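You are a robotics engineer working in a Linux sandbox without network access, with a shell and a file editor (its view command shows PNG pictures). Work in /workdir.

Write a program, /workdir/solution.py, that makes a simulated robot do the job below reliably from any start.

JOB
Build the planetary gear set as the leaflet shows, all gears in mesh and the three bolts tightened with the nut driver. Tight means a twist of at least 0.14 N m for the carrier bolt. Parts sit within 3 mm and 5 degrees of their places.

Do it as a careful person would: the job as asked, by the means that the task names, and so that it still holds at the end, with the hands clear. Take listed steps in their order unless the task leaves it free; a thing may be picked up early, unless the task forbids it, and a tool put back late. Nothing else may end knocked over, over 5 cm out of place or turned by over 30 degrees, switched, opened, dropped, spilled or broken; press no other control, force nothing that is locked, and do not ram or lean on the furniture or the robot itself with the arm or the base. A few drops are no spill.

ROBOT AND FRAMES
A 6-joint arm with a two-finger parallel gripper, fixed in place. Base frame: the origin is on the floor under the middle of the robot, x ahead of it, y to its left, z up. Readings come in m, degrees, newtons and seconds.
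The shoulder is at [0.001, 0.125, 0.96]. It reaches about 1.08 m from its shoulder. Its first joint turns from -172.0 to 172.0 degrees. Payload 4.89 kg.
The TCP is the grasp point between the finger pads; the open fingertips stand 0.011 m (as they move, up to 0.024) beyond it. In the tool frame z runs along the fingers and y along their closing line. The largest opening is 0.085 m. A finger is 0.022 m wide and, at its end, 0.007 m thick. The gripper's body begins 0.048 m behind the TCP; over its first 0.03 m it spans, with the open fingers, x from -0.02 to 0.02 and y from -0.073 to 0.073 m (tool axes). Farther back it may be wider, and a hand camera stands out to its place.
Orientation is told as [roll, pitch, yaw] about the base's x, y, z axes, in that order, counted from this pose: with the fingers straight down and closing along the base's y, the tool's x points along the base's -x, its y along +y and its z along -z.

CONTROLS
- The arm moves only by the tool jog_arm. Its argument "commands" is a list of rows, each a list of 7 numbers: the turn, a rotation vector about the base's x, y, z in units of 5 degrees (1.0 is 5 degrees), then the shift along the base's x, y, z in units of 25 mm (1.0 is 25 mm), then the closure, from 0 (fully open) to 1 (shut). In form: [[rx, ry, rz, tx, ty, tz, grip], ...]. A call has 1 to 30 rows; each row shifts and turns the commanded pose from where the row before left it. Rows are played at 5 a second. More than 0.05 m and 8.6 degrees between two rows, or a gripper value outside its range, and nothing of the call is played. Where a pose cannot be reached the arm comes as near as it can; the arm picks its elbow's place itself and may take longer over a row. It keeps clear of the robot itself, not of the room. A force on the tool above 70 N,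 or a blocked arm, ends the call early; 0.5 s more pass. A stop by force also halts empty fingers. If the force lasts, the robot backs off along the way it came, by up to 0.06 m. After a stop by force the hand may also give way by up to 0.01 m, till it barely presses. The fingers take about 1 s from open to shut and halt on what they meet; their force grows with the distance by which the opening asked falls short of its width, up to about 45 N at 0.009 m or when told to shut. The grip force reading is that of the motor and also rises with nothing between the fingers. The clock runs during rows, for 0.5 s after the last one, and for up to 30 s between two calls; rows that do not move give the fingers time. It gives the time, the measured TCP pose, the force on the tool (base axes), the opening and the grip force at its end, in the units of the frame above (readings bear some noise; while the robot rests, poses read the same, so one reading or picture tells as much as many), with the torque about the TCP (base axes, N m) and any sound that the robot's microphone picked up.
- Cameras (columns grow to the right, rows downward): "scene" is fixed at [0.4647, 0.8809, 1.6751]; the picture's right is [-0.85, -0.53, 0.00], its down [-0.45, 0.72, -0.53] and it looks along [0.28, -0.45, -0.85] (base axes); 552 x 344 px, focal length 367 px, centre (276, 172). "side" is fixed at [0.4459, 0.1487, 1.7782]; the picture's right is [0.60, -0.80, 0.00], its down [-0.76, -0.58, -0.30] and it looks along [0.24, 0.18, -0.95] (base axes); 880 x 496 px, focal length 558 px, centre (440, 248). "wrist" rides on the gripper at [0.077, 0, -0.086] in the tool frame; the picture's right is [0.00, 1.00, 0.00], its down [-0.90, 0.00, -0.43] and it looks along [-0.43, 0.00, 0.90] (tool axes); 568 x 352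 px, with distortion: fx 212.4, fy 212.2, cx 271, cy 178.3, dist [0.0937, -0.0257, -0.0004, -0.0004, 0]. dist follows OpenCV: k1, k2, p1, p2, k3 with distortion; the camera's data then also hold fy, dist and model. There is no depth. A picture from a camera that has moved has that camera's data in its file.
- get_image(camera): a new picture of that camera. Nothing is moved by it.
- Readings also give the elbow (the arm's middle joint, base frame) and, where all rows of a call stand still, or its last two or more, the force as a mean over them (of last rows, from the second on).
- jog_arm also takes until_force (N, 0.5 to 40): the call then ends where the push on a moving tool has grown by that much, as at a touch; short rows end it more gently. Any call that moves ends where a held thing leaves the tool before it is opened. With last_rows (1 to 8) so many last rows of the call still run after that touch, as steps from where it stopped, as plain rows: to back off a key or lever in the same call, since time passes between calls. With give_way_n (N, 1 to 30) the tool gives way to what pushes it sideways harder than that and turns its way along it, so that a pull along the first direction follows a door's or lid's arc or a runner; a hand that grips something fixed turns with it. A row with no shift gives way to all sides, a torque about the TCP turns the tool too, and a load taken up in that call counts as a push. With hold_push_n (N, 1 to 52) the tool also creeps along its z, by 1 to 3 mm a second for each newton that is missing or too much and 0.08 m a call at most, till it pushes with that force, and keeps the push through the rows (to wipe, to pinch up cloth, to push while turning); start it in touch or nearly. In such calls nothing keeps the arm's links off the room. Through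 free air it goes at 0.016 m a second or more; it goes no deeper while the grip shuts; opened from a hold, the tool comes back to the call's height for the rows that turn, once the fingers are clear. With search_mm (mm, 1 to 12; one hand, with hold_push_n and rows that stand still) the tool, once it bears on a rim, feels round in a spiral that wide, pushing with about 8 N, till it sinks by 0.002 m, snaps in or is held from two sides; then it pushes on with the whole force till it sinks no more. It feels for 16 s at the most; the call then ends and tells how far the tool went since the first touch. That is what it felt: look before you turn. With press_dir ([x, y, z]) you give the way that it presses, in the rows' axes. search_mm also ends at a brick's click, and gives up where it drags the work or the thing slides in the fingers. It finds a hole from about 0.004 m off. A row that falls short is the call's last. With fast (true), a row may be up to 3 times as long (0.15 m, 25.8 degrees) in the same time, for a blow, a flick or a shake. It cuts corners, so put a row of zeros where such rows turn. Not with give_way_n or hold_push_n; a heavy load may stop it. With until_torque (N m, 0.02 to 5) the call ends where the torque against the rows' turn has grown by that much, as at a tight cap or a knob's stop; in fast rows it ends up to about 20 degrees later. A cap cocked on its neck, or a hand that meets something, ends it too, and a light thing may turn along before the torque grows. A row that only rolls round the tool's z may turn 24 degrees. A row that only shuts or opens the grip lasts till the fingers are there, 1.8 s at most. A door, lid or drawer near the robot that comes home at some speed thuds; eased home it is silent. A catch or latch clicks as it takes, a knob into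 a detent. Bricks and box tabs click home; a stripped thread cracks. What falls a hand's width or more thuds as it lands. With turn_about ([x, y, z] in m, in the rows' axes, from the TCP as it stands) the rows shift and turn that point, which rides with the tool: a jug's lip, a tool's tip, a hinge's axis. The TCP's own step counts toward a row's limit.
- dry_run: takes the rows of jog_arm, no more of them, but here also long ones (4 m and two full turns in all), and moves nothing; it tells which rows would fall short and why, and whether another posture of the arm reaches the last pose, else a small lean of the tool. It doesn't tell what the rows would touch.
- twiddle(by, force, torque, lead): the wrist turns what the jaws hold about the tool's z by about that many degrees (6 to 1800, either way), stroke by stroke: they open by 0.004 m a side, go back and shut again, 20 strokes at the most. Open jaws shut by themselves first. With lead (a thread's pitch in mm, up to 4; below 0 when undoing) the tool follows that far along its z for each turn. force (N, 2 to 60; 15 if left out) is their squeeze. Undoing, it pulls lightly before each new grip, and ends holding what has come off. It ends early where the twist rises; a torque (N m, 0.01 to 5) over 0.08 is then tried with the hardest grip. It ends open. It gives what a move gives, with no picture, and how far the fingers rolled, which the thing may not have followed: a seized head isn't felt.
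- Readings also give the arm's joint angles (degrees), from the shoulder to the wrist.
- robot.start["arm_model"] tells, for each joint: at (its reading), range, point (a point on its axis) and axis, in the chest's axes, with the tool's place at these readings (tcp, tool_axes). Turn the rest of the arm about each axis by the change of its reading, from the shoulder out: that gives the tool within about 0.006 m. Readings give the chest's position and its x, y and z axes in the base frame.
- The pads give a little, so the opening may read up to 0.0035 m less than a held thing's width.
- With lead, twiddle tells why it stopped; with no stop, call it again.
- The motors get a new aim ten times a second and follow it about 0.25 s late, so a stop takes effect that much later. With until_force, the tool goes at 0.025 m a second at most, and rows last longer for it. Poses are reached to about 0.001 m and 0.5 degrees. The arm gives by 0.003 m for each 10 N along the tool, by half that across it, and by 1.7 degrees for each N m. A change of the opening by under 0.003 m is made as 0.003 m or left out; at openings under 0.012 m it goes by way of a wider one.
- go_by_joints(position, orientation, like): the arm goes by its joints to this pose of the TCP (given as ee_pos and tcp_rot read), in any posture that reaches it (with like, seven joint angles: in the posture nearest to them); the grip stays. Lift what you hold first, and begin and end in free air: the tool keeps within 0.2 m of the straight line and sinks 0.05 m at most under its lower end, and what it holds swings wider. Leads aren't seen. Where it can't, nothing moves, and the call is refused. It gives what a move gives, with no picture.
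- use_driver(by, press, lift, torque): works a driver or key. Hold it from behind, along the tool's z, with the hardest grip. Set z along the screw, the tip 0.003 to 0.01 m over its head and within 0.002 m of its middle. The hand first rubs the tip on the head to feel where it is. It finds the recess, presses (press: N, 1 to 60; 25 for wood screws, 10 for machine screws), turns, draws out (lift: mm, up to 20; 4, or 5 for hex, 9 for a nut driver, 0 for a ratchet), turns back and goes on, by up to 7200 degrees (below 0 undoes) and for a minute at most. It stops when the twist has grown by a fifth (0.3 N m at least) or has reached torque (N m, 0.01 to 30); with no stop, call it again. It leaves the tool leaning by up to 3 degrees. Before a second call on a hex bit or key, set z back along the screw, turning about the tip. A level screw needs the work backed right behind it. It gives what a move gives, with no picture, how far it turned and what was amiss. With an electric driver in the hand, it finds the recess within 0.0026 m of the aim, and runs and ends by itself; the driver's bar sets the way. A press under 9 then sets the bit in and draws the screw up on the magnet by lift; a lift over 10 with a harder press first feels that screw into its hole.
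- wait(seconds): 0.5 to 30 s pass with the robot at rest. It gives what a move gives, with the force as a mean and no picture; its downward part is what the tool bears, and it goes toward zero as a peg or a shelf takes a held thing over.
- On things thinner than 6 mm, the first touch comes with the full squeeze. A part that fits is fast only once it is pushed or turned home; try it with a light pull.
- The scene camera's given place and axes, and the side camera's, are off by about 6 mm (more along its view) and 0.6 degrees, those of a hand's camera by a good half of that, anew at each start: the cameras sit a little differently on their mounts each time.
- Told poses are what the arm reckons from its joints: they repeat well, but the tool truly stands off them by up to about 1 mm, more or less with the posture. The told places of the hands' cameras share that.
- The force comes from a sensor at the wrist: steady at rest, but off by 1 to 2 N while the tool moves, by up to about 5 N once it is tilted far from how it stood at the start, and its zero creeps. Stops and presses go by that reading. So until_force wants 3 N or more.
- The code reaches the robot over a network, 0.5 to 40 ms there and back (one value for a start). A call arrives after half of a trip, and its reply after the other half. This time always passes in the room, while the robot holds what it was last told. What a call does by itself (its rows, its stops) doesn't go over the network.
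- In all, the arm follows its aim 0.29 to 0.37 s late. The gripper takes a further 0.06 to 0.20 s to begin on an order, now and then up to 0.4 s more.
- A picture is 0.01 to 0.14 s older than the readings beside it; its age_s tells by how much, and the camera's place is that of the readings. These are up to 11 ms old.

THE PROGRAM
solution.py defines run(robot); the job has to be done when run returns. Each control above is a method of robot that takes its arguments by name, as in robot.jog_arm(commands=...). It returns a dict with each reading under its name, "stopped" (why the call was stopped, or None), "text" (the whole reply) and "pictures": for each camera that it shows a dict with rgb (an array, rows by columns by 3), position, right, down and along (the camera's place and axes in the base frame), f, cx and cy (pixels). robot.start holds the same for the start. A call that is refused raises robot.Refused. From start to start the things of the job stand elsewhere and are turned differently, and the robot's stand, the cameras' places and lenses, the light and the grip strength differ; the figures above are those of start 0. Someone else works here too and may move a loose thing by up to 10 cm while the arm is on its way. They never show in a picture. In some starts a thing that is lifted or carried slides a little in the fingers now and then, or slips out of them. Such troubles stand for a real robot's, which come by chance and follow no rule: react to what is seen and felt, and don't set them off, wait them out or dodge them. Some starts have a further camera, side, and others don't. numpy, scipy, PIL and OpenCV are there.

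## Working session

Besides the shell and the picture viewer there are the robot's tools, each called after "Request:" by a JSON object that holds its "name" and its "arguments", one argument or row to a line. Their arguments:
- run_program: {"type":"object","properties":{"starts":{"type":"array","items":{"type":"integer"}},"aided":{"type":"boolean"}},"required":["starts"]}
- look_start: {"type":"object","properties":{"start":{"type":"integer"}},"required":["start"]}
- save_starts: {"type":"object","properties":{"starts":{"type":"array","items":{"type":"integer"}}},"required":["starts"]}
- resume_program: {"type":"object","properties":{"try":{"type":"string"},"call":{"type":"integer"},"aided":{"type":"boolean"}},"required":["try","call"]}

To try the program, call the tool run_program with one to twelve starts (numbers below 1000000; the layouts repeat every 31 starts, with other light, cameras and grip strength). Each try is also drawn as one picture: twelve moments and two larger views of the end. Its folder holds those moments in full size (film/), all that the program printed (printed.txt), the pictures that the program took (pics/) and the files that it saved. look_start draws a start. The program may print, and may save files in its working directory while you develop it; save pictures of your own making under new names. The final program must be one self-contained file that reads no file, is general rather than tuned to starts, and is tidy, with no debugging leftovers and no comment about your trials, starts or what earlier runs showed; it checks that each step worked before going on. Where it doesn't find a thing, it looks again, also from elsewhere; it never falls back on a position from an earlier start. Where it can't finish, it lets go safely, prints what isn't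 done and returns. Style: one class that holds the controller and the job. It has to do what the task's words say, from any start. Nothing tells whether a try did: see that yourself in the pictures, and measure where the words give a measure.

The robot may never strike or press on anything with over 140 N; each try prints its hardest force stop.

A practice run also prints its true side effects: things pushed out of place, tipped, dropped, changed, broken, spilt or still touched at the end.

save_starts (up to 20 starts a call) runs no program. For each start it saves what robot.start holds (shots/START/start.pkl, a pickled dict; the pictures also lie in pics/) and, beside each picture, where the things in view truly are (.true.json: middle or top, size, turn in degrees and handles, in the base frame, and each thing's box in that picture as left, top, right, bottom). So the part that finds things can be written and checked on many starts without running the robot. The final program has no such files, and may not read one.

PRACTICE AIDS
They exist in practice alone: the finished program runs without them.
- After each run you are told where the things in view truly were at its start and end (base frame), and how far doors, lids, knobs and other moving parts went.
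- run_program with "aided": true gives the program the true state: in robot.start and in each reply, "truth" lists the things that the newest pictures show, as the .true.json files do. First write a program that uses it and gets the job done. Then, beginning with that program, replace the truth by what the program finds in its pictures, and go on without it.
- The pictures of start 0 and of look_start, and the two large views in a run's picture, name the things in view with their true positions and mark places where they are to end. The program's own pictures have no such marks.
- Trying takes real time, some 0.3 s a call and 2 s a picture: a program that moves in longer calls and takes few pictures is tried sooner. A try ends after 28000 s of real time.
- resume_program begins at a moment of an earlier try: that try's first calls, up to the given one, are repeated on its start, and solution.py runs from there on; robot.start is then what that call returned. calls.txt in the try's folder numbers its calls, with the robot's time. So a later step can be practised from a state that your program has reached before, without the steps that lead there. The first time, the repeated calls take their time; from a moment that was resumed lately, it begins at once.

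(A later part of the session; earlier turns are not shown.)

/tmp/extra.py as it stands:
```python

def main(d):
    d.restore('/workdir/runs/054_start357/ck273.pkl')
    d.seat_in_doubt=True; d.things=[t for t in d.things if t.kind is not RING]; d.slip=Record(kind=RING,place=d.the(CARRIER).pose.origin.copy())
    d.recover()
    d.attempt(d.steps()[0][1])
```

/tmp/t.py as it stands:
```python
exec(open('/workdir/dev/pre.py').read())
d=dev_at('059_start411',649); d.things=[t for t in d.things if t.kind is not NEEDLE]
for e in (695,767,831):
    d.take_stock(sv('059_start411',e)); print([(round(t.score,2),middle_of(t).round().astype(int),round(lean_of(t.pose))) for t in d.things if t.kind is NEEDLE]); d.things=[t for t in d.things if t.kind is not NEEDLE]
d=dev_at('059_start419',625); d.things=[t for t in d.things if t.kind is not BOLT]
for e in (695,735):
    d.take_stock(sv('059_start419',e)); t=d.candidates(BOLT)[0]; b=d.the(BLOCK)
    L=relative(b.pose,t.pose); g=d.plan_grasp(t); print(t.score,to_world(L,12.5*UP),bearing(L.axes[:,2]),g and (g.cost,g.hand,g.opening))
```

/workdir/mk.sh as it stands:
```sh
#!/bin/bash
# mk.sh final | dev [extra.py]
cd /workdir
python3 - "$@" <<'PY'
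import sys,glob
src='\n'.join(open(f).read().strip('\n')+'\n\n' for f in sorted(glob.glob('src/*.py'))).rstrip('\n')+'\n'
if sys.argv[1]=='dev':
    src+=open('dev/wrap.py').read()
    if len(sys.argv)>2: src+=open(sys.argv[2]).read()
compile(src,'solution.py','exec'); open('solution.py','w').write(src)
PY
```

```bash
cd /workdir && cat src/f_grasps.py && sed -n 1,400p src/g_builder.py
```

```text
# ---------------------------------------------------------------- ways to take a part

FIT, RAISE, MOVE = "fit", "raise", "move"


def grasp_of(thing, purpose, cost, point, drop, yaw, pitch, width=None):
    """A way to take a thing: to fit it, to raise it upright or only to move it to a better place."""
    width = width or thing.kind.grip[0]
    hand = pinching(point, drop, width, yaw, pitch)
    cost += 0.02 * abs(wrap(yaw - bearing(point - SHOULDER))) + 0.5 * (pitch < 0)
    return Record(purpose=purpose, cost=cost, point=point, hand=hand, width=width)


def leaning(pose, lean):
    """The pose of a driver in its stand, tipped toward the shoulder."""
    axis = heading(bearing(pose.origin - SHOULDER) - 90)
    return nudged(pose, np.concatenate([ORIGIN, lean * axis]), pose.origin + 16 * UP)


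def upright_grasps(thing, floor):
    kind, spin = thing.kind, spin_of(thing.pose)
    _, contact, tips = kind.grip
    point = to_world(thing.pose, contact * UP)
    drop = min(contact - tips, point[2] - floor - 0.3)
    corner_drop = min(drop + 3, point[2] - floor - 1, contact - 6.5 * (kind is PLATE))
    for lean, turn in itertools.product((2, 4) if kind is DRIVER else (), (90, -90)):
        grasp, pose = grasp_of(thing, FIT, 15 * lean, point, drop, bearing(point - SHOULDER) + turn, 0), leaning(thing.pose, lean)
        yield changed(grasp, pose=pose, point=to_world(pose, contact * UP),
                      hand=hand_holding(relative(hand_frame(grasp.hand), thing.pose), pose))
    if kind is RING:
        yield from wall_grasps(thing, point, drop)
        return
    for yaw, pitch in itertools.product(spin + np.arange(0, 360, 12), (0, 8, -8, 16, -16, 25, -25, 33, -33, 40, -40, 46)):
        direct = abs(pitch) < (20 if kind is WASHER else 1)
        yield grasp_of(thing, FIT if direct else MOVE, abs(pitch) + 200 * (not direct), point,
                       drop if direct else corner_drop, yaw, pitch)
    if kind is not DRIVER:
        yield from stretched_grasps(thing, point, corner_drop)
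        yield from edge_grasps(thing, point, drop, np.arange(0, 360, 12))


def wall_grasps(ring, middle, drop):
    """Ways to take the ring by its toothed wall or, where the fingers have no room for that, by its thin rim."""
    axis = ring.pose.axes[:, 2]
    for yaw, turn in itertools.product(spin_of(ring.pose) + np.arange(0, 360, 15), (90, -90)):
        outward = unit(np.cross(axis, heading(yaw + turn - 90)))
        for purpose, cost, pitch in ((FIT, 0, 0), (MOVE, 200, 20), (MOVE, 200, -20)):
            yield grasp_of(ring, purpose, cost, middle + RING_WALL * outward, drop, yaw, pitch)
        yield grasp_of(ring, MOVE, 250, to_world(ring.pose, 27 * UP) + RING_RIM * outward, 6, yaw, 0, 4)


def stretched_grasps(thing, point, drop):
    """Ways to take a thing at the very end of the arm's reach, with only the leading corners of the pads."""
    covered = thing.kind.height - thing.kind.grip[1] + drop
    for turn, pitch, short in itertools.product((14, -24), (40, 44, 48, 52), (0, 4, 8, 11, 14)):
        yaw = bearing(SHOULDER - point) + turn
        if short < 0.85 * covered:
            yield grasp_of(thing, MOVE, 205 + pitch + 5 * short, point + short * heading(yaw), drop, yaw, pitch)


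def edge_grasps(thing, point, drop, yaws, width=None):
    """Ways to take a thing that lies against another, with only the edges of the pads."""
    for yaw, shift in itertools.product(yaws, (6, -6, 9, -9)):
        yield grasp_of(thing, MOVE, 300 + 5 * abs(shift), point + shift * heading(yaw), drop, yaw, 0, width)


def fallen_grasps(thing, floor):
    """Ways to take a tilted thing, with the closing line across its axis, so that it can be set down level."""
    for grasp in upright_grasps(thing, floor):
        skew = abs(heading(grasp.hand[3] + 90) @ thing.pose.axes[:, 2])
        pitch = upright_pitch(relative(hand_frame(grasp.hand), thing.pose))
        if skew < 0.2 and abs(pitch) < 45:
            yield changed(grasp, purpose=MOVE, cost=100 * skew + abs(pitch) + grasp.cost % 200 / 2)


def inverted_grasps(thing, floor):
    point = to_world(thing.pose, 21 * UP)
    for yaw, pitch in itertools.product(np.arange(0, 360, 12), (0, 15, -15, 30, -30, 42)):
        yield grasp_of(thing, MOVE, 200 + abs(pitch), point, point[2] - floor - 1, yaw, pitch)
    yield from edge_grasps(thing, point, point[2] - floor - 1, np.arange(0, 360, 12))


def side_grasps(thing, floor):
    kind, ends = thing.kind, [thing.pose]
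    if kind is NEEDLE:
        ends.append(compose(thing.pose, frame(kind.height * UP, turned(pitch=180))))
    for pose in ends:
        yaw = bearing(pose.axes[:, 2])
        edge = to_world(pose, kind.side_grip * UP)
        depth = min(edge[2] - floor - 1, kind.radius - 0.5, 10)
        ways = [(RAISE, 160 - pitch, 0, pitch) for pitch in (60, 53, 46)]
        ways += [(MOVE, 200 + abs(pitch) + abs(wrap(turn, 180)), turn, pitch)
                 for turn in (0, 15, -15, 30, -30, 180, 165, 195, 150, 210) for pitch in (0, 15, -15, 28, -28, 38, -38, 45)]
        for (purpose, cost, turn, pitch), drop in itertools.product(ways, (depth, depth - 2)):
            behind, ahead = pad_chord(drop, pitch)
            point = edge + ((ahead - behind) / 2 - 2 * (purpose == MOVE) - 0.2 * abs(wrap(turn, 180))) * heading(yaw)
            grasp = grasp_of(thing, purpose, cost + 3 * (depth - drop), point, drop, yaw + turn, pitch)
            yield changed(grasp, pose=pose)
        crosswise = (90, 100, 80, -90, -100, -80) if kind.height < 30 else ()
        for turn, pitch in itertools.product(crosswise, (0, 15, -15, 28, -28, 38, -38, 45)):
            yield grasp_of(thing, MOVE, 250 + abs(pitch) + 2 * abs(abs(turn) - 90), middle_of(thing), depth,
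                           yaw + turn, pitch, kind.height)
        yield from edge_grasps(thing, middle_of(thing), depth, yaw + np.array(crosswise), kind.height)


def best_grasp(thing, floor, relief):
    """The cheapest way to take a thing that keeps clear of all else, or None."""
    lean = lean_of(thing.pose)
    ways = upright_grasps if lean < 45 else side_grasps if lean < 135 else inverted_grasps
    if thing.fallen and lean < 50:
        ways = fallen_grasps
    best = None
    for grasp in sorted(ways(thing, floor), key=lambda grasp: grasp.cost):
        if best and grasp.cost >= best.cost:
            break
        for play, penalty in ((12, 0), (6, 8)):
            margin = margin_at(relief, grasp.hand, grasp.width + play)
            cost = grasp.cost + penalty + {2: 12, 4: 5, 8: 1, 14: 0}.get(margin, np.inf)
            if cost < (best.cost if best else np.inf):
                best = Record(**{"pose": thing.pose, **vars(grasp), "cost": cost, "opening": grasp.width + play})
    return best

# ---------------------------------------------------------------- the controller and the job

ROOM = chart_of((-1200, -1200), (1260, 1200), 10)
FINAL_TWIST = 0.24
DRIVER_REACH = 91.0
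DRIVER_PUSH, GIVE_PER_NEWTON = 12.0, 0.45
ROUND_SHIFTS = np.vstack([ORIGIN, circle(1.0, count=4), circle(1.8, count=6), circle(3.0, count=10)])
LONG_SHIFTS = sorted([*corners(range(-6, 7, 2), (0,), (0,)), *corners(range(-3, 4, 2), (-1.4, 1.4), (0,))], key=np.linalg.norm)


class GearSetBuilder:
    """Drives the robot through the leaflet's steps.  A step that goes wrong raises RuntimeError and is tried anew."""

    def __init__(self, robot):
        self.robot = robot
        self.read(robot.start)
        self.aim = self.hand.copy()
        self.closure = 0.0
        self.mount = np.zeros(6)
        self.bench = NOMINAL_BENCH_HEIGHT
        self.chart = ROOM
        self.bench_seen = np.zeros(ROOM.size, bool)
        self.surroundings = np.full(self.chart.size, self.bench, np.float32)
        self.inland = None
        self.things = []
        self.fitted = []
        self.held = None
        self.empty_spots = []
        self.slip = None
        self.free_bench = None
        self.seat_in_doubt = False
        self.surveys = 0

    # ------------------------------------------------------------ moving

    def read(self, reply):
        self.reply = reply
        self.hand = unwound(np.concatenate([1000 * np.asarray(reply["ee_pos"]), reply["tcp_rot"][::-1]]))
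        self.opening = 1000 * reply["opening"]

    def play(self, path, **options):
        """Plays a row for each hand pose of a path; tells whether the hand got to its end."""
        rows = []
        for hand in path:
            turn = Rotation.from_matrix(turned(*hand[3:]) @ turned(*self.aim[3:]).T).as_rotvec(degrees=True)
            rows.append([*map(float, turn / 5), *map(float, (hand[:3] - self.aim[:3]) / 25), self.closure])
            self.aim = hand.copy()
        for first in range(0, len(rows), 30):
            self.read(self.robot.jog_arm(commands=rows[first:first + 30], **options))
            if self.held and self.opening < max(self.held.width - 3.6, self.held.width / 3):
                self.note_slip()
                raise RuntimeError(f"the {self.slip.kind.name} slipped out of the fingers")
            if self.reply["stopped"] or "out of reach" in self.reply["text"]:
                self.aim = self.hand.copy()
                return False
        return True

    def note_slip(self):
        """Notes where the held part slipped; it still counts as held if the fingers have caught its narrow top."""
        held, self.held, self.aim = self.held, None, self.hand.copy()
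        self.slip = Record(kind=held.kind, place=np.array([*self.hand[:2], self.bench]))
        self.play([self.aim] * 4)
        if self.opening > (1 - self.closure) * FULL_OPENING + 2:
            slide = (held.kind.grip[2] + 2 - held.kind.height) * hand_frame(self.hand).axes[2]
            self.held = changed(held, width=self.opening, grip=frame(held.grip.origin + slide, held.grip.axes))

    def line(self, start, goal, step=30.0):
        count = int(max(np.linalg.norm(goal[:3] - start[:3]) / step, np.linalg.norm(goal[3:] - start[3:]) / 7.5)) + 1
        return list(np.linspace(start, goal, count + 1)[1:])

    def follow(self, path):
        """Follows a path through free air, and takes out the drift between the aim and the hand."""
        if not self.play([*path, path[-1]]):
            raise RuntimeError("the arm was stopped on its way")
        drift = np.concatenate([self.hand[:3] - self.aim[:3], wrap(self.hand[3:] - self.aim[3:])])
        self.aim += 0.6 * drift * (np.abs(drift) > 0.4)

    def move(self, goal, step=30.0):
        self.follow(self.line(self.aim, goal, step))

    def rise(self, height):
        self.move(shifted(self.aim, height * UP), 15)

    def lower(self, height, force=5.0, step=3.0):
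        """Lowers the hand to a height or to a touch, and tells how far above that height it ends."""
        goal = np.array([*self.aim[:2], height, *self.aim[3:]])
        if not self.play(self.line(self.aim, goal, step), until_force=force):
            self.aim = np.array([*goal[:2], self.hand[2], *goal[3:]])
        return self.hand[2] - height

    def load(self):
        """The points of what the hand holds, in the tool frame."""
        return bodies(self.held.kind.shape, self.held.grip) if self.held else []

    def relief(self, without=None):
        return relief_of(self.chart, self.surroundings, [thing for thing in self.things if thing is not without])

    def travel(self, goal):
        """Takes the hand over everything on the bench to a pose in free air."""
        relief, load, start = self.relief(), self.load(), self.aim
        opening, margin = min(self.opening, FULL_OPENING), 18 if load else 8
        lowest = np.vstack([*gripper(round(opening)).fingers, *load])

        def height_needed(hand):
            over_parts = self.bench + SUN.height - to_world(hand_frame(hand), lowest)[:, 2].min()
            away = min(level_gap(hand, start), level_gap(hand, goal)) > 70
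            return hand[2] + margin + max(lift_needed(relief, hand, opening, 3, load), over_parts if away else -np.inf)

        path = path_between(start, unwound(goal), height_needed)
        if path is None:
            raise RuntimeError("there is no way for the arm to a pose")
        end = np.array([*goal[:3], *path[-1][3:]])
        self.follow(self.line(start, path[0], 20) + list(path) + self.line(path[-1], end, 20))

    def open_to(self, opening):
        self.closure = float(np.clip(1 - opening / FULL_OPENING, 0, 1))
        self.play([self.aim])

    def let_go(self, play=6.0):
        width, self.held = self.held.width, None
        self.open_to(width + play)

    # ------------------------------------------------------------ looking

    def look(self):
        """A view of the wrist camera, in which the gripper hides what lies behind it."""
        picture = self.robot.get_image(camera="wrist")["pictures"]["wrist"]
        tool, parts = hand_frame(self.hand), gripper(round(self.opening))
        view = hidden(make_view(picture, self.mount), [to_world(tool, points) for points in parts.fingers + parts.linkage])
        return changed(view, tool=tool)

    def past_load(self, view):
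        """A view in which the held part hides what lies behind it."""
        return hidden(view, [to_world(view.tool, points) for points in self.load()])

    def look_from(self, hand):
        """A view from a pose, or from as much higher as keeps the hand clear."""
        lift = lift_needed(self.relief(), hand, self.opening, 2, self.load())
        self.travel(within_reach(shifted(hand, max(lift + 5, 0) * UP)))
        return self.look()

    def beside(self, hand):
        """A second pose from which to see what lies under a hand pose."""
        relief = self.relief()
        ahead, left = heading(hand[3]), heading(hand[3] + 90)
        poses = [shifted(hand, shift + 10 * UP) for shift in (60 * ahead, 50 * left, -50 * left, -45 * ahead)]
        poses = [pose for pose in poses if reachable(pose) and reachable(shifted(pose, 40 * UP))] or [shifted(hand, 25 * UP)]
        return min(poses, key=lambda pose: max(lift_needed(relief, pose, self.opening, 2, self.load()), 15))

    def viewpoints(self):
        """Hand poses, high over the bench as far as it has been seen, that show all of it."""
        bench = ROOM.points[self.bench_seen]
        if len(bench) == 0:
            raise RuntimeError("the bench is not in sight")
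        from_walls = depth_within(ROOM, area_of(ROOM, np.vstack([bench, SHOULDER])))
        from_bench = depth_within(ROOM, ~area_of(ROOM, bench))
        poses = []
        for radius, step, pitch in ((500, 20, 10), (650, -16, 10), (790, 13, 0)):
            for yaw in np.arange(-150, 150, abs(step))[::np.sign(step)] + (self.surveys * 0.4 * step) % abs(step):
                point = SHOULDER * [1, 1, 0] + radius * heading(yaw) + (self.bench + 230) * UP
                if look_up(ROOM, from_walls, point) > 70 and look_up(ROOM, from_bench, point) < 40:
                    poses.append(np.array([*point, yaw, pitch, 0.0]))
        return poses

    def survey(self):
        """Looks over the whole bench and notes where everything is."""
        if not self.held:
            self.open_to(FULL_OPENING)
        scene, views, visited = make_view(self.robot.start["pictures"]["scene"], np.zeros(6)), [], []
        for _ in range(4):
            self.bench_seen |= bare_bench([scene] + views, ROOM, self.bench)
            for pose in self.viewpoints():
                if not any(np.allclose(pose, other) for other in visited):
                    self.travel(pose)
                    views.append(self.past_load(self.look()))
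                    visited.append(pose)
        self.surveys += 1
        self.take_stock(views)
        return views

    def take_stock(self, views):
        """Finds the things in the views, and takes all else that isn't bench for an obstacle."""
        bench = ROOM.points[self.bench_seen]
        chart = chart_of(bench.min(axis=0) - 80, bench.max(axis=0) + 80, 2.0)
        bare = bare_bench(views, chart, self.bench)
        self.things = find_things(views, chart, self.bench, bare, self.things, self.fitted, [self.held] if self.held else [])
        if self.slip and self.slip.kind.colour != "brass":
            self.seek_fallen(views)
        top = area_of(chart, chart.points[bare])
        floor = area_of(chart, np.vstack([chart.points[bare], SHOULDER])) & ~top
        for thing in self.things:
            bare |= depth_within(chart, ~footprint(chart, thing)) < (70 if thing.kind is DRIVER else 14)
        depth = depth_within(chart, ~bare & ~floor)
        bulky = depth_within(chart, depth < 14) < 16
        self.surroundings = (self.bench + bulky * np.interp(depth, [0, 20, 150], [8, 88, 270])).astype(np.float32)
        self.chart, self.inland = chart, depth_within(chart, top)

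    def seek_fallen(self, views):
        """Looks on top of the other things for the part that slipped out, unless all of its kind are accounted for."""
        kind = self.slip.kind
        sure = [thing.pose for thing in self.things if thing.kind is kind and thing.score > (0.4 if kind is DRIVER else 0.55)]
        sure += [compose(self.the(CARRIER).pose, part.seat) for part in self.fitted if part.kind is kind]
        if self.held or len(sure) >= kind.count:
            return
        views = [hidden(view, [points for pose in sure for points in bodies(kind.shape, pose)]) for view in views]
        found = find_fallen(views, *self.free_bench, kind, self.slip.place)
        rivals = [thing for thing in self.things if thing.kind is kind and overlap(thing, found)]
        if found.score > max([0.42] + [rival.score + 0.1 for rival in rivals]):
            self.things = [thing for thing in self.things if all(thing is not rival for rival in rivals)] + [found]

    def the(self, kind):
        for thing in self.things:
            if thing.kind is kind:
                return thing
        raise RuntimeError(f"the {kind.name} is not in sight")

    def calibrate(self, far_views):
        """Finds the camera's true mount and the bench's height by looking at the carrier from all sides.

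        If the far views disagree about the carrier, the camera is first supposed to sit farther forward or back.
        """
        for depth in (9, -9, 0):
            if not any(thing.kind is CARRIER and thing.score > 0.4 for thing in self.things):
                self.take_stock([mounted(view, np.array([0, 0, depth, 0, 0, 0.0])) for view in far_views])
        carrier = self.the(CARRIER)
        outward = bearing(carrier.pose.origin - SHOULDER)
        views = [self.look_from(np.array([*(carrier.pose.origin + height * UP + pitch * heading(outward + turn)),
                                          outward + turn, pitch, 0.0]))
                 for turn, pitch, height in ((0, 0, 130), (-120, 20, 90), (-60, 0, 70), (0, -15, 90), (60, 0, 70), (120, 20, 90))]
        views += best_views(far_views, carrier.pose.origin, 2)

        def sightings(spin):
            guesses = [nudged(carrier.pose, np.array([0, 0, lift, 0, 0, spin + turn]))
                       for lift in range(-12, 13, 4) for turn in (-4, 0, 4)]
            return [recognise([view], CARRIER, CARRIER.shape, guesses, 16) for view in views]

        found = max(sightings(0), sightings(60), key=lambda found: sum(thing.score for thing in found))
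        views, poses = [view for view, thing in zip(views, found) if thing.score > 0.45], [
            refine([view], CARRIER.shape, thing.pose, (5, 5, 5, 2, 2, 2)) for view, thing in zip(views, found) if thing.score > 0.45]
        if len(views) < 6:
            raise RuntimeError("the carrier is not where it was seen")
        marks = np.vstack([PINS + PIN_TOP * UP, POSTS + POST_TOP * UP, circle(CARRIER.radius, CARRIER_FLOOR, 4)])
        mount, pose = fit_mount(views, poses, marks)
        if score_of([mounted(view, mount) for view in views], CARRIER.shape, pose) < 0.5:
            raise RuntimeError("the views of the carrier don't agree")
        self.mount, self.bench = mount, pose.origin[2]
        self.take_stock([mounted(view, mount) for view in far_views])
        self.free_bench = self.chart, (self.surroundings < self.bench + 1) & (self.inland > 0)

    def floor_under(self, thing):
        others = [other for other in self.things if other is not thing]
        return floor_at(thing.kind, middle_of(thing), self.bench, others) if thing.kind.radius < 30 else self.bench

    def measure(self, thing, views):
        """Finds a thing anew in close views; a small one may turn out to be of the other small kind."""
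        spot = middle_of(thing)
        spot[2] = self.floor_under(thing)
        small = thing.kind.colour == "brass"
        if small and thing.shape is not BOLT_HEAD:
            rivals = [recognise_small(views, kind, spot, 16, [thing.pose] * (kind is thing.kind and lean_of(thing.pose) > 45))
                      for kind in (NEEDLE, BOLT)]
        else:
            rivals = [] if thing.fallen else [recognise(views, thing.kind, thing.shape, poses_near(thing), 8)]
        slipped = self.slip and self.slip.kind is thing.kind and not small and lean_of(thing.pose) < 45
        if thing.fallen or slipped and rivals[0].score < 0.6:
            contact = to_world(thing.pose, thing.kind.grip[1] * UP)
            rivals.append(recognise_fallen(views, thing.kind, np.array([*contact[:2], self.bench]), 10))
        rivals = [rival for rival in rivals if convincing(views, rival)]
        if not rivals:
            self.empty_spots.append(spot)
            raise RuntimeError(f"the {thing.kind.name} is not where it was seen")
        found = max(rivals, key=lambda rival: rival.score - 0.12 * rival.fallen)
        if not found.fallen:
            found = settled(views, found, spot[2])
        if found.kind.teeth and lean_of(found.pose) < 45:
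            found.pose = compose(found.pose, frame(ORIGIN, turned(tooth_phase(views, found.pose, found.kind.teeth)[0])))
        vars(thing).update(vars(found), checked=True)

    # ------------------------------------------------------------ taking and setting down

    def plan_grasp(self, thing):
        floor = min(self.floor_under(thing), self.bench + CARRIER_FLOOR)
        return best_grasp(thing, floor + 0.01, self.relief(without=thing))

    def approach(self, thing):
        """Brings the open hand over a thing and measures it from there; gives the way to take it, if there is one."""
        grasp, seen = self.plan_grasp(thing), []
        for last in (False, False, True) if grasp else ():
            self.open_to(max(grasp.opening, 50))
            hover = shifted(grasp.hand, 45 * UP)
            turns = (35, -35) if grasp.purpose == RAISE else (70, -70) if self.has_misled(thing) else ()
            sides = [orbited(hover, grasp.point, turn) for turn in turns]
            sides = [pose for pose in sides if reachable(shifted(pose, 40 * UP), 8)] or [self.beside(hover)]
            views = [self.look_from(pose) for pose in (*sides, hover)]
            seen += views
            self.measure(thing, seen if last else views)
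            grasp = self.plan_grasp(thing)
            if not grasp or np.abs(grasp.hand[3:] - hover[3:]).max() < 32 and level_gap(grasp.hand, hover) < 40:
                break
            if last:
                self.travel(shifted(grasp.hand, 45 * UP))
        return grasp

    def has_misled(self, thing):
        """Whether a thing was missed or looked for in vain at the place of this one."""
        return any(level_gap(spot, middle_of(thing)) < 10 for spot in self.empty_spots)

    def shut(self):
        """Shuts the fingers, and gives the tool's frame at the grip."""
        self.open_to(0)
        return hand_frame(self.hand)

    def pinch_off_surface(self, grasp):
        """Pinches a washer that lies flat on a surface, and gives the tool's frame at the grip.

        The fingertips get little hold of it, so they press on the surface, shut softly
        and try anew until it stays in them for a while, just off the surface.
        """
        above = shifted(grasp.hand, 6 * UP)
        for _ in range(8):
            self.open_to(grasp.width + 7)
            self.move(above)
            self.lower(grasp.hand[2] - 4)
            self.play([shifted(self.aim, -5 * UP)])
            for play in (3, 0, -3, -6):
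                self.open_to(grasp.width + play)
            tool = hand_frame(self.hand)
            self.play(self.line(self.aim, above, 3) + [above] * 24)
            if self.opening > grasp.width - 2:
                break
        return tool

    def pick(self, thing, grasp):
        self.open_to(grasp.opening)
        self.move(np.array([*grasp.hand[:2], self.aim[2], *grasp.hand[3:]]))
        if self.lower(grasp.hand[2]) > 2:
            self.rise(40)
            raise RuntimeError(f"the fingers met something beside the {thing.kind.name}")
        flat = thing.kind is WASHER and self.floor_under(thing) < self.bench + PEG_TOP
        tool = self.pinch_off_surface(grasp) if flat else self.shut()
        if abs(self.opening + 1 - grasp.width) > (5 if grasp.purpose == MOVE else 3.5):
            self.empty_spots.append(middle_of(thing))
            self.open_to(grasp.opening)
            self.rise(40)
            raise RuntimeError(f"the fingers missed the {thing.kind.name}")
        self.things = [other for other in self.things if other is not thing]
        grip = relative(tool, grasp.pose)
        grip.origin[1] -= relative(tool, frame(grasp.point)).origin[1]
        pitch = grasp.hand[4]
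        if grasp.purpose != MOVE or thing.fallen and lean_of(thing.pose) < 50:
            pitch = upright_pitch(grip)
        elif lean_of(thing.pose) > 135:
            pitch -= 60 * np.sign(pitch - 1)
        self.held = Record(kind=thing.kind, grip=grip, width=self.opening, purpose=grasp.purpose, release_pitch=pitch, seen=False)
        self.rise(15)

    def free_spots(self, room):
        """Places of the bench that have some room round them and lie well within reach, the nearest first."""
        relief = self.relief()
        space = np.minimum(depth_within(self.chart, relief.layers[0] < self.bench + 1), self.inland - 30)[::10, ::10]
        points = self.chart.points[::10, ::10] + self.bench * UP
        reach = level_gap(points, SHOULDER)
        usable = (space > room) & (reach > 480) & (reach < 830)
        costs = level_gap(points, self.aim) - 5 * np.minimum(space, room + 45)
        return points[usable][np.argsort(costs[usable])]

    def landing(self, hand):
        """A hand pose, moved up or down until the held part or a finger rests on the bench."""
        points = to_world(hand_frame(hand), np.vstack([*gripper(round(self.held.width)).fingers, *self.load()]))
        return shifted(hand, (self.bench - points[:, 2].min()) * UP)

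    def set_down(self):
        """Sets the held part on a free place from which it can be taken well."""
        kind, grip, pitch, relief = self.held.kind, self.held.grip, self.held.release_pitch, self.relief()
        for spot in self.free_spots(kind.radius + 15)[:120:3]:
            outward = bearing(spot - SHOULDER)
            for yaw in sorted(outward + np.arange(0, 360, 30), key=lambda yaw: abs(wrap(yaw - self.aim[3]))):
                hand = np.array([0, 0, 0, yaw, pitch, 0.0])
                hand = self.landing(unwound(shifted(hand, spot - to_world(compose(hand_frame(hand), grip), kind.middle * UP))))
                thing = thing_of(kind, kind.shape, compose(hand_frame(hand), grip))
                if margin_at(relief, shifted(hand, UP), self.held.width + 12) < 8:
                    continue
                if 55 < lean_of(thing.pose) < 115:
                    ways = [way for way in side_grasps(thing, self.bench + 0.01) if way.purpose == RAISE]
                    if margin_at(relief, ways[0].hand, 30) < 14:
                        continue
                self.travel(shifted(hand, 12 * UP))
                self.lower(hand[2] - 2, 4)
                self.let_go(12)
                if lean_of(thing.pose) < 45:
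                    thing.pose.axes = turned(spin_of(thing.pose))
                self.things.append(thing)
                self.rise(35)
                return thing
        raise RuntimeError(f"there is no free place for the {kind.name}")

    def stand_in_rack(self):
        """Stands the held bolt in a free hole of the block's rack."""
        block, depth = self.the(BLOCK), 8
```

```bash
cd /workdir && sed -n 400,780p src/g_builder.py
```

```text
        block, depth = self.the(BLOCK), 8
        taken = [middle_of(thing) for thing in self.things if thing is not block]
        hole = max(RACK_HOLES, key=lambda hole: min(level_gap(taken, to_world(block.pose, hole)).min(), 40))
        self.check_grip([self.look()])
        goal = self.way_to_seat(block, frame(hole + (RACK_TOP - depth) * UP), np.arange(0, 360, 10))
        self.views_over(shifted(hand_holding(self.held.grip, compose(block.pose, goal)), 30 * UP), block)
        self.insert(compose(block.pose, goal), depth)
        self.let_go(8)
        self.things.append(racked_bolt(block, hole))
        self.things[-1].pose.axes = block.pose.axes @ goal.axes
        self.rise(35)
        return self.things[-1]

    def stand_driver(self):
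        """Puts the held driver into its stand, turned as it was if it came from there, and leaning if the stand is far off."""
        stand, spins = self.the(STAND), [0] if self.held.purpose == FIT else np.arange(0, 360, 10)
        self.check_grip([self.look()])
        for lean in (0, 2, 4, 6):
            seat = leaning(frame(stand.pose.origin), lean)
            hands = [hand_holding(self.held.grip, compose(seat, frame(ORIGIN, turned(spin)))) for spin in spins]
            if min(arm_at(shifted(hand, 60 * UP)).span for hand in hands) < FULL_SPAN - 6:
                break
        goal = self.way_to_seat(stand, relative(stand.pose, seat), spins)
        self.views_over(shifted(hand_holding(self.held.grip, compose(stand.pose, goal)), 55 * UP), stand)
        self.insert(compose(stand.pose, goal), 22)
        self.let_go(12)
        self.things.append(thing_of(DRIVER, DRIVER_HANDLE, frame(stand.pose.origin)))
        self.rise(60)
        self.measure(self.things[-1], [self.look()])
        return self.things[-1]

    def put_down(self):
        """Frees the hand of what it holds, and gives that thing."""
        if self.held.kind is DRIVER and self.held.purpose != MOVE:
            return self.stand_driver()
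        if self.held.kind is BOLT and self.held.purpose != MOVE:
            return self.stand_in_rack()
        return self.set_down()

    def take(self, kind):
        """Takes a loose part of a kind, first moving it or standing it up if it can't be used as it is."""
        waiting = self.candidates(kind)
        for _ in range(12):
            if not waiting:
                break
            thing = waiting.pop(0)
            grasp = self.approach(thing)
            if grasp and thing.kind is kind:
                self.pick(thing, grasp)
                if grasp.purpose == FIT:
                    return
                waiting.insert(0, self.put_down())
        raise RuntimeError(f"there is no {kind.name} in sight that the fingers can take")

    def candidates(self, kind):
        """The loose things that may be of a kind, the likeliest first."""
        def doubt(thing):
            return self.has_misled(thing), thing.score < 0.35, thing.kind is not kind, level_gap(thing.pose.origin, SHOULDER)

        alike = [thing for thing in self.things
                 if thing.kind is kind or thing.kind.colour == kind.colour == "brass" and not thing.checked]
        return sorted(alike, key=doubt)

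    # ------------------------------------------------------------ fitting

    def way_to_seat(self, base, seat, spins):
        """A seat in a thing, turned by that one of the spins which leaves the hand the most room."""
        relief, opening, options = self.relief(without=base), self.held.width + 6, []
        for spin in spins:
            goal = compose(seat, frame(ORIGIN, turned(spin)))
            hand = hand_holding(self.held.grip, compose(base.pose, goal))
            margin = margin_at(relief, hand, opening)
            if margin:
                cost = crowding(base, hand, opening) + 1 / margin + 0.001 * abs(wrap(hand[3] - bearing(hand[:3] - SHOULDER)))
                options.append((cost, spin, goal))
        if not options:
            raise RuntimeError(f"the hand has no room to seat the {self.held.kind.name}")
        return min(options)[-1]

    def check_grip(self, views):
        """Measures the held part's pose in the fingers."""
        kind, grip = self.held.kind, self.held.grip
        local = suited([changed(view, eye=relative(view.tool, frame(view.eye)).origin, axes=view.axes @ view.tool.axes)
                        for view in views], kind)
        if kind is RING:
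            pivot = (fingertip(self.held.width) - 5) * UP
            guesses = [nudged(grip, np.array([0, 0, 0, sag, 0, turn]), pivot)
                       for sag in np.arange(-4, 4.1, 0.5) for turn in np.arange(-3, 3.1, 0.75)]
            grip = refine(local, kind.shape, search(local, kind.shape, guesses, 0), (0.3, 0.3, 0.2, 1, 0.5, 1), pivot)
        elif kind is BOLT and self.held.purpose == RAISE:
            pivot = to_world(grip, (kind.grip[1] - 1) * UP)
            guesses = [nudged(grip, np.array([*(slide * grip.axes[:, 2]), skew, tilt, 0]), pivot)
                       for tilt in range(-42, 43, 3) for slide in (-1, 0, 1) for skew in (0, 6, -6)]
            found = refine(local, kind.shape, search(local, kind.shape, guesses, 0), (0.5, 0.6, 0.5, 6, 5, 2), pivot)
            if not self.held.seen or score_of(local, kind.shape, found) > score_of(local, kind.shape, grip) + 0.15:
                grip = found
        elif kind is DRIVER and self.held.purpose == FIT:
            local, pivot = [changed(view, clear=np.ones_like(view.clear)) for view in local[-1:]], 10 * UP
            guesses = [nudged(grip, np.array([*(-slide * grip.axes[:, 2]), 0, tilt, 0]), pivot)
                       for slide in range(-6, 18) for tilt in np.arange(-3, 3.1, 1.5)]
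            grip = refine(local, DRIVER_ENDS, search(local, DRIVER_ENDS, guesses, 0), (0, 0, 3, 0, 3, 0), pivot)
        elif kind not in (BOLT, DRIVER):
            guesses = [nudged(grip, np.array([0, 0, slide, 0, 0, turn]))
                       for slide in np.arange(-2, 15, 0.5) for turn in (range(-6, 7, 2) if kind is PLATE else (0,))]
            slid = search(local[-1:], kind.shape, guesses, 1)
            if slid.origin[2] - grip.origin[2] > 2.9:
                grip, local = slid, local[-1:]
            grip = refine(local, kind.shape, search(local, kind.shape, [grip], 3, 0.5), (2, 2, 0, 0, 0, 2 * (kind is PLATE)))
        self.held.grip, self.held.seen = grip, True

    def views_over(self, hand, thing):
        """Two views from over a hand pose, in which a thing and the held part are measured."""
        views = [self.look_from(self.beside(hand)), self.look_from(hand)]
        self.check_grip(views)
        views = [self.past_load(view) for view in views]
        self.measure(thing, views)
        return views

    def planet_phase(self, views):
        """The mean angle by which the fitted planets' teeth stand off the carrier's axes."""
        carrier = self.the(CARRIER)
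        phases = [tooth_phase(views, compose(carrier.pose, frame(pin + GEAR_SEAT * UP)), PLANET.teeth) for pin in PINS]
        teeth = PLANET.teeth.count
        return bearing(sum(clarity * heading(teeth * phase) for phase, clarity in phases)) / teeth

    def bring(self, pose):
        """Moves the held part to a pose, as exactly as the arm's steps allow."""
        goal = hand_holding(self.held.grip, pose)
        goal[3] = self.aim[3] + wrap(goal[3] - self.aim[3])
        for _ in range(3):
            self.move(goal)
            if level_gap(pose.origin, compose(hand_frame(self.hand), self.held.grip).origin) < 0.65:
                break

    def insert(self, seat, depth):
        """Lowers the held part into a seat that it meets at a depth above it, feeling round if it lands on a rim.

        A part that was raised from its side turns in the fingers at a light push, so it is lowered more gently.
        The ring is held by one side; a moment on the hand tells that its far side is propped on a planet.
        """
        kind, raised = self.held.kind, self.held.purpose == RAISE
        enough = 2 if kind in (PLATE, BOLT) else max(depth - 8, depth / 2)
        overshoot = 0 if kind.drop else 1.5
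        tries = [(shift, 0) for shift in (LONG_SHIFTS if raised else ROUND_SHIFTS)]
        if kind in (SUN, RING):
            tries[5:5] = [(ORIGIN, share * 360 / kind.teeth.count) for share in (0.2, -0.2, 0.4, -0.4)]
        for count, (shift, turn) in enumerate(tries):
            height = hand_holding(self.held.grip, seat)[2]
            self.bring(frame(seat.origin + (depth + 3) * UP + turned(self.aim[3]) @ shift, turned(turn) @ seat.axes))
            hanging = self.reply["moment"]
            left = self.lower(height - overshoot, *((4, 1.2) if raised else (8, 3))) - overshoot
            if 2 < left < depth - (1 if raised else 5):
                left = self.lower(height - overshoot, 8 if raised else 15) - overshoot
            propped = kind is RING and level_gap(self.reply["moment"], hanging) > 0.5
            if left < enough and not propped:
                return
            self.move(np.array([*self.aim[:2], height + depth + 3, *self.aim[3:]]))
            if not raised and (kind is DRIVER or count % 4 == 1):
                self.check_grip([self.look()])
        raise RuntimeError(f"the {kind.name} doesn't go into its seat")

    def bring_to_seat(self, kind, seat, depth):
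        """Takes a part and lets it go in a seat, which is given in the carrier's frame."""
        self.take(kind)
        if kind is RING:
            self.check_grip([self.look()])
        carrier = self.the(CARRIER)
        period = kind.period or (360 / kind.teeth.count if kind.teeth else 5)
        goal = self.way_to_seat(carrier, frame(seat.origin + kind.drop * UP, seat.axes), np.arange(0, 360, period))
        hover = hand_holding(self.held.grip, compose(carrier.pose, goal))
        self.seat_in_doubt = True
        views = self.views_over(shifted(hover, max(depth + 12, 35) * UP), carrier)
        if kind in (SUN, RING):
            ratio = PLANET.teeth.count / kind.teeth.count * (1 if kind is RING else -1)
            goal = self.way_to_seat(carrier, goal, ratio * self.planet_phase(views) + period * np.arange(-1, 2))
        self.insert(compose(carrier.pose, goal), depth - kind.drop)
        if kind is BOLT:
            self.start_thread()
        else:
            self.let_go(4 if kind is RING else 6)
        self.rise(45)

    def start_thread(self):
        """Gives the held bolt its first turn with the fingers, which end open."""
        self.held = None
        self.read(self.robot.twiddle(by=360, lead=THREAD_PITCH))
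        self.aim, self.closure = self.hand.copy(), 1 - self.opening / FULL_OPENING

    def sits(self, kind, seat, view):
        """Whether a view shows a part of a kind in a seat."""
        carrier = self.the(CARRIER)
        shape = assembly_shape(self.fitted) + placed(kind.shape, seat, 0)
        carrier.pose = refine([view], shape, carrier.pose, (2, 2, 0, 0, 0, 2))
        shape = [changed(piece, weight=0) for piece in carrier.shape] + placed(kind.shape, seat)
        pose = refine(suited([view], kind), shape, carrier.pose, (2, 2, 0, 0, 0, 0))
        teeth_show = not kind.teeth or tooth_phase([view], compose(pose, seat), kind.teeth)[1] > 0.05
        score = score_of(suited([view], kind), shape, pose)
        cocked = kind is RING and recognise_fallen([view], kind, pose.origin, 3).score > score + 0.2
        return teeth_show and score > kind.seated_score and not cocked and level_gap(pose.origin, carrier.pose.origin) < 2.2

    def seen_in_seat(self, kind, seat, times):
        """Whether a part is seen in its seat so many times, from where the hand is and from two other sides."""
        others = [unwound(shifted(self.aim + turn * YAW, 10 * UP)) for turn in (90, -90)]
        views = itertools.chain([self.look()], map(self.look_from, filter(reachable, others)))
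        return times in itertools.accumulate(int(self.sits(kind, seat, view)) for view in views)

    def fit(self, kind, seat, depth):
        """Fits a part into a seat, unless an earlier try has left one there."""
        if self.seat_in_doubt:
            over = to_world(self.the(CARRIER).pose, seat.origin + (kind.height + 50) * UP)
            self.travel(np.array([*over, bearing(over - SHOULDER), 0.0, 0.0]))
        if not (self.seat_in_doubt and self.seen_in_seat(kind, seat, 2)):
            self.bring_to_seat(kind, seat, depth)
            if not self.seen_in_seat(kind, seat, 1):
                self.slip = Record(kind=kind, place=to_world(self.the(CARRIER).pose, seat.origin * [1, 1, 0]))
                raise RuntimeError(f"the {kind.name} doesn't sit in its seat")
        self.seat_in_doubt, carrier = False, self.the(CARRIER)
        self.fitted.append(Record(kind=kind, seat=seat, carrier_spin=spin_of(carrier.pose)))
        carrier.shape = assembly_shape(self.fitted)

    # ------------------------------------------------------------ tightening

    def aim_driver(self, post):
        """Brings the nut driver over the bolt in a post, and gives the place of its socket when that bolt is tight.

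        From that height the carrier's spin shows poorly, so a small change in it is mostly disregarded.
        """
        carrier, seat = self.the(CARRIER), frame(post + SOCKET_SEAT * UP)
        goal, spin = compose(carrier.pose, self.way_to_seat(carrier, seat, np.arange(0, 360, 30))), spin_of(carrier.pose)
        self.views_over(shifted(hand_holding(self.held.grip, goal), 45 * UP), carrier)
        change = wrap(spin_of(carrier.pose) - spin)
        carrier.pose.axes = turned(spin + (change / 4 if abs(change) < 3 else change))
        return to_world(carrier.pose, seat.origin)

    def tighten(self, post):
        """Runs a started bolt down with the nut driver, stroke by stroke, and draws it tight."""
        if not self.held:
            self.take(DRIVER)
        seat = self.aim_driver(post)
        shifts = itertools.cycle(np.vstack([circle(1.3, count=6), ORIGIN, circle(2.6, count=8), ORIGIN]))
        shift, lowest, misses = ORIGIN, np.inf, 0
        for _ in range(26):
            socket = self.held.grip.origin
            if abs(socket[2] - DRIVER_REACH) > 9 or misses > 2 and abs(socket[0]) > 2.5 or misses > 9:
                raise RuntimeError("the nut driver has shifted in the fingers")
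            home = seat + shift + socket[2] * UP
            rest = self.wind_back(home)
            resisted = self.stroke()
            if resisted and self.draw_tight(rest):
                self.rise(25)
                bolt = next(part for part in self.fitted if part.kind is BOLT and level_gap(part.seat.origin, post) < 1)
                bolt.seat = frame(post + TIGHT_TIP * UP)
                self.the(CARRIER).shape = assembly_shape(self.fitted)
                return
            level = self.hand[2] - home[2]
            if level < SOCKET_DEPTH - 3 or level < lowest - 0.3 and not resisted:
                misses = 0
            else:
                shift, misses = next(shifts) if misses else shift, misses + 1
            if level > SOCKET_DEPTH - 3:
                lowest = min(lowest, level)
            self.check_grip([self.look()])
        raise RuntimeError("a bolt doesn't come tight")

    def wind_back(self, home):
        """Lifts the driver off the bolt and winds the wrist back; gives the twist that the sensor reads in free air.

        home is the place of the hand when the socket sits on the tight bolt.
        """
        height = min(self.hand[2] + SOCKET_DEPTH + 3, home[2] + SOCKET_DEPTH + THREAD_LENGTH + 3)
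        self.move(np.array([*home[:2], height, self.aim[3], 0, 0]))
        wound = arm_at(self.aim).swing + 162
        self.follow([self.aim + turn * YAW for turn in np.linspace(0, wound - self.aim[3], 17)[1:]])
        return self.reply["moment"][2]

    def stroke(self):
        """Presses the driver on the bolt and turns it as far as the wrist goes; tells whether it met resistance."""
        if self.play([self.aim - turn * YAW for turn in range(10, 301, 10)], hold_push_n=DRIVER_PUSH, until_torque=0.1):
            self.aim[2] = self.hand[2] - GIVE_PER_NEWTON * DRIVER_PUSH
            return False
        return True

    def draw_tight(self, rest):
        """Turns on in small steps; tells whether the bolt bears the final twist."""
        self.lower(self.hand[2] - SOCKET_DEPTH, 6)
        for _ in range(int(min(170 - arm_at(self.aim).twist, 36) / 3)):
            self.play([self.aim - 3 * YAW] * 3)
            if self.reply["moment"][2] - rest > FINAL_TWIST:
                self.move(self.aim + 3 * YAW)
                return True
        return False

    def put_driver_back(self):
        if not self.held and lean_of(self.the(DRIVER).pose) > 45:
            self.take(DRIVER)
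        if self.held:
            self.stand_driver()

    # ------------------------------------------------------------ the job

    def steps(self):
        """The leaflet's steps, each with what it achieves."""
        def fitting(kind, places, height, depth, spin=0.0):
            for place in places:
                seat = frame(place + height * UP, turned(spin))
                yield f"fit a {kind.name}", functools.partial(self.fit, kind, seat, depth)

        yield "find the parts", lambda: self.calibrate(self.survey())
        yield from fitting(WASHER, [ORIGIN], CARRIER_FLOOR, 15)
        yield from fitting(WASHER, PINS, CARRIER_FLOOR, 25)
        yield from fitting(NEEDLE, PINS, GEAR_SEAT, 23)
        yield from fitting(PLANET, PINS, GEAR_SEAT, 23)
        yield from fitting(SUN, [ORIGIN], GEAR_SEAT, 18)
        yield from fitting(RING, [ORIGIN], CARRIER_FLOOR, 20, 3.75)
        yield from fitting(PLATE, [ORIGIN], POST_TOP, 37)
        yield from fitting(BOLT, POSTS, TIGHT_TIP + THREAD_LENGTH, 10)
        for post in POSTS:
            yield "tighten a bolt", functools.partial(self.tighten, post)
        yield "put the nut driver back", self.put_driver_back
        yield from fitting(THRUST, [ORIGIN], POST_TOP + PLATE.height, 17)

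    def back_off(self):
        """Takes the hand up to where it is clear of all parts, and draws it in if the arm is at full stretch."""
        self.aim = self.hand.copy()
        way = self.line(self.aim, shifted(self.aim, max(self.bench + 170 - self.aim[2], 0) * UP), 15)
        self.play([within_reach(hand) for hand in way])

    def recover(self):
        """Draws the hand back, puts down what it still holds and looks over the bench anew."""
        self.back_off()
        if self.held and self.held.purpose == RAISE:
            self.held.purpose, self.held.release_pitch = MOVE, min(upright_pitch(self.held.grip) + 90, 60)
        if self.held:
            with contextlib.suppress(RuntimeError):
                self.put_down()
            self.back_off()
        self.survey()
        if self.held:
            self.put_down()

    def attempt(self, step):
        """Does a step, trying anew after a trouble; gives the last trouble if it can't be done."""
        trouble = None
        for _ in range(10):
            try:
                if trouble:
                    self.recover()
                step()
                return None
            except (RuntimeError, ValueError, self.robot.Refused) as error:
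                trouble = error
        return trouble

    def withdraw(self):
        """Lets go safely of whatever is held and takes the hand clear."""
        if self.held and self.attempt(lambda: self.held and self.put_down()) and self.held:
            self.lower(self.landing(self.aim)[2] - 2, 4)
            self.let_go(12)
        self.back_off()

    def build(self):
        steps = list(self.steps())
        while steps:
            trouble = self.attempt(steps[0][1])
            if trouble:
                print(f"Stopped because {trouble}. Not done: {'; '.join(name for name, _ in steps)}.")
                break
            steps.pop(0)
        else:
            print("The gear set is built and its bolts are tight.")
        self.withdraw()


def run(robot):
    GearSetBuilder(robot).build()
```

```bash
cd /workdir && sed -n 75,184p src/e_robot.py; grep -n "RACK\|PEG\|^BLOCK\|^BOLT\|^NEEDLE" src/b_parts.py
```

```text
def fingertip(opening):
    """How far the fingertips stand beyond the TCP; they swing on an arc."""
    return float(np.interp(opening, [0, 13, 26, 38, 51, 68, 85], [23.8, 24.1, 23.6, 22.5, 20.6, 16.7, 10.9]))


def loft(first, second, counts):
    """Points that fill the body between two rectangles, each given as (x from, x to, y from, y to, z)."""
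    layers = np.linspace(first, second, counts[2])
    return np.vstack([corners(np.linspace(*row[:2], counts[0]), np.linspace(*row[2:4], counts[1]), row[4:]) for row in layers])


@functools.lru_cache(maxsize=None)
def gripper(opening):
    """The fingers and the rest of the hand as convex sets of points in the tool frame."""
    tip, half = fingertip(opening), opening / 2
    knuckle = (-15, 15, half, half + 23, tip - 40)
    joint = (-21, 21, max(half - 12, 0), half + 35, tip - 58)
    finger = [loft((-11, 11, half, half + 7, tip), (-11, 11, half, half + 8, tip - 40), (6, 3, 9)),
              loft((-8, 8, half + 1, half + 11, tip - 8), knuckle, (4, 3, 7))]
    linkage = [loft(knuckle, joint, (4, 4, 3)), loft(joint, (-21, 21, 0, half + 35, -78), (4, 6, 4))]
    sides = np.array([[1, 1, 1], [1, -1, 1]])
    return Record(
        fingers=[side * points for side in sides for points in finger],
        linkage=[side * points for side in sides for points in linkage],
        body=np.vstack([*(circle(41, z, 20) for z in range(-85, -190, -13)),
                        loft((-54, -35, -20, 20, -83), (-54, -35, -20, 20, -128), (2, 4, 4)),
                        loft((62, 90, -14, 14, -80), (72, 100, -14, 14, -115), (3, 3, 4))]))


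def relief_of(chart, surroundings, things):
    """The heights of everything on the bench, widened by each of the margins and by the arm's radius."""
    heights = surroundings.copy()
    solids = [points for thing in things for points in bodies(thing.shape, thing.pose)]
    for points in sorted(solids, key=lambda points: points[:, 2].max()):
        cv2.fillConvexPoly(heights, cv2.convexHull(cells_of(chart, points)), float(points[:, 2].max()))
    heights = np.maximum(heights, surroundings)
    sizes = [2 * int(margin / chart.cell) + 1 for margin in (*MARGINS, LINK_RADIUS)]
    return Record(chart=chart, layers=[cv2.dilate(heights, cv2.getStructuringElement(cv2.MORPH_ELLIPSE, (size, size)))
                                       for size in sizes])


def lift_needed(relief, hand, opening, level, load=()):
    """How far a hand, with the points of its load, has to rise to keep the margin of this level."""
    tool, parts = hand_frame(hand), gripper(round(opening))
    groups = [(to_world(tool, np.vstack([*parts.fingers, *load])), level),
              (to_world(tool, np.vstack([*parts.linkage, parts.body])) - 4 * UP, min(level + 2, len(MARGINS) - 1)),
              (arm_at(hand).links - LINK_RADIUS * UP, -1)]
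    return max((look_up(relief.chart, relief.layers[layer], points) - points[:, 2]).max() for points, layer in groups)


def margin_at(relief, hand, opening):
    """The widest margin that a hand keeps on its way down to a pose, or 0 if it can't get there."""
    margin = 0
    if reachable(hand) and reachable(shifted(hand, 60 * UP)):
        for level, width in enumerate(MARGINS[:-1]):
            if lift_needed(relief, hand, opening, level) > 0:
                break
            margin = width
    return margin


def crowding(thing, hand, opening):
    """A measure of how near the hand comes to the round pieces of a thing; a touch counts as 1."""
    parts = gripper(round(opening))
    points = to_world(relative(thing.pose, hand_frame(hand)), np.vstack([*parts.fingers, *parts.linkage, parts.body]))
    total = 0.0
    for piece in (piece for piece in thing.shape if piece.bottom is not None and piece.radius):
        radii = level_gap(points, piece.middle)
        total += np.exp(-np.max([radii - piece.radius, piece.inner - radii, points[:, 2] - piece.top], axis=0).min() / 3)
    return total


def pad_chord(drop, pitch):
    """Where a level line, at a height above a pad's lowest corner, enters and leaves the pad."""
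    tilt = np.radians(max(abs(pitch), 1e-3))
    behind = drop * np.tan(tilt)
    return -behind, min(drop / np.tan(tilt), PAD_WIDTH / np.cos(tilt) - behind)


def pinching(point, drop, width, yaw, pitch):
    """The hand pose at which the pads meet on a point, with their lowest corners a drop below it."""
    side = 1 if pitch >= 0 else -1
    corner = point - drop * UP + side * np.mean(pad_chord(drop, pitch)) * heading(yaw)
    origin = corner - turned(yaw, pitch) @ FINGERS_DOWN @ [-side * PAD_WIDTH / 2, 0, fingertip(width)]
    return unwound(np.array([*origin, yaw, pitch, 0.0]))


def path_between(start, goal, height_needed):
    """Hand poses that lead from one to another over everything in between, or None.

    Where the straight way is out of reach, the path bulges in or out, and the hand stands upright on the way.
    """
    middle = (start + goal) / 2
    inward = unit((SHOULDER - middle[:3]) * [1, 1, 0])
    for righting, bulge in itertools.product((0, 1), (0, 60, 140, -80, 240, -200)):
        length = level_gap(start, goal) + np.pi * abs(bulge)
        turn = np.linalg.norm(goal[3:] - start[3:]) + np.pi * righting * np.abs([start[4:], goal[4:]]).max()
        shares = np.linspace(0, 1, 2 + int(max(length / 30, turn / 7.5)))[:, None]
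        path = start + shares * (goal - start)
        path[:, :3] += bulge * np.sin(np.pi * shares) * inward
        path[:, 4:] *= 1 - righting * np.sin(np.pi * shares)
        heights = np.array([max(hand[2], height_needed(hand)) for hand in path])
        steps = np.abs(np.arange(len(path))[:, None] - np.arange(len(path)))
        path[:, 2] = (heights - 15 * np.maximum(steps - 1, 0)).max(axis=1)
        twists = [arm_at(hand).twist for hand in path]
        if all(reachable(hand, 0) for hand in path) and np.abs(np.diff(twists)).max() < 90:
            return path
    return None
72:BLOCK_TOP, PEG_TOP, RACK_TOP = 9.0, 18.0, 29.0
73:PEGS = corners((-72, -24, 24, 72), (27,), (0,))
74:RACK_HOLES = corners((18, 48, 78), (-29,), (0,))
86:NEEDLE = kind_of("needle bearing", 3, 9, 18, [solid(9, 0, 18, inner=6.2), bore(6.2, 18)],
101:BOLT = kind_of("bolt", 3, 6.5, 25, [solid(2.5, 0, SHANK_LENGTH), solid(6.5, SHANK_LENGTH, 17), solid(5.4, 17, 25)],
103:BOLT_HEAD = BOLT.shape[1:]
110:BLOCK = kind_of("wooden block", 1, 56, RACK_TOP, [
111:    slab(210, 110, BLOCK_TOP), slab(94, 30, RACK_TOP, 0.3, RACK_HOLES[1]),
112:    *(solid(10, 0, PEG_TOP, 0, at) for at in PEGS), *(bore(3.6, RACK_TOP, 2, at) for at in RACK_HOLES)],
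```

```bash
cd /workdir && cat dev/pre.py; cat dev/res.sh; cat /tmp/body2.py; time python3 /tmp/t.py
```

```text
import sys; sys.path.insert(0,'/workdir/dev')
from replay import *
G=code(); globals().update(G); exec(open('/workdir/dev/va.py').read())
#!/bin/bash
# res.sh RUN CALL [extra body file]: dev build which resumes from a checkpoint
cd /workdir; R=runs/$1; { echo; echo "def main(d):"; echo "    d.restore('/workdir/$R/ck$2.pkl')"; if [ -n "$3" ]; then sed 's/^/    /' $3; else echo "    d.build()"; fi; } > /tmp/extra.py; ./mk.sh dev /tmp/extra.py; echo $R
d.seat_in_doubt=True; d.things=[t for t in d.things if t.kind is not RING]; d.slip=Record(kind=RING,place=d.the(CARRIER).pose.origin.copy())
d.recover()
d.attempt(d.steps()[0][1])
[(0.36, array([521, 436, 772]), 95), (0.25, array([1109,  103,  748]), 99), (0.27, array([1108,  139,  748]), 93)]
[(0.31, array([523, 433, 777]), 84), (0.27, array([1109, -305,  747]), 93)]
[(0.27, array([629, 530, 754]), 95), (0.26, array([608, 602, 752]), 108), (0.3, array([908, 137, 747]), 90)]
0.32955559323704214 [83.55 -7.05 15.61] 16.696547662632103 None
0.3554841727059157 [83.44 -7.01 16.01] 14.82821881189496 None
real	2m53.845s
user	2m45.547s
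sys	0m4.839s
```

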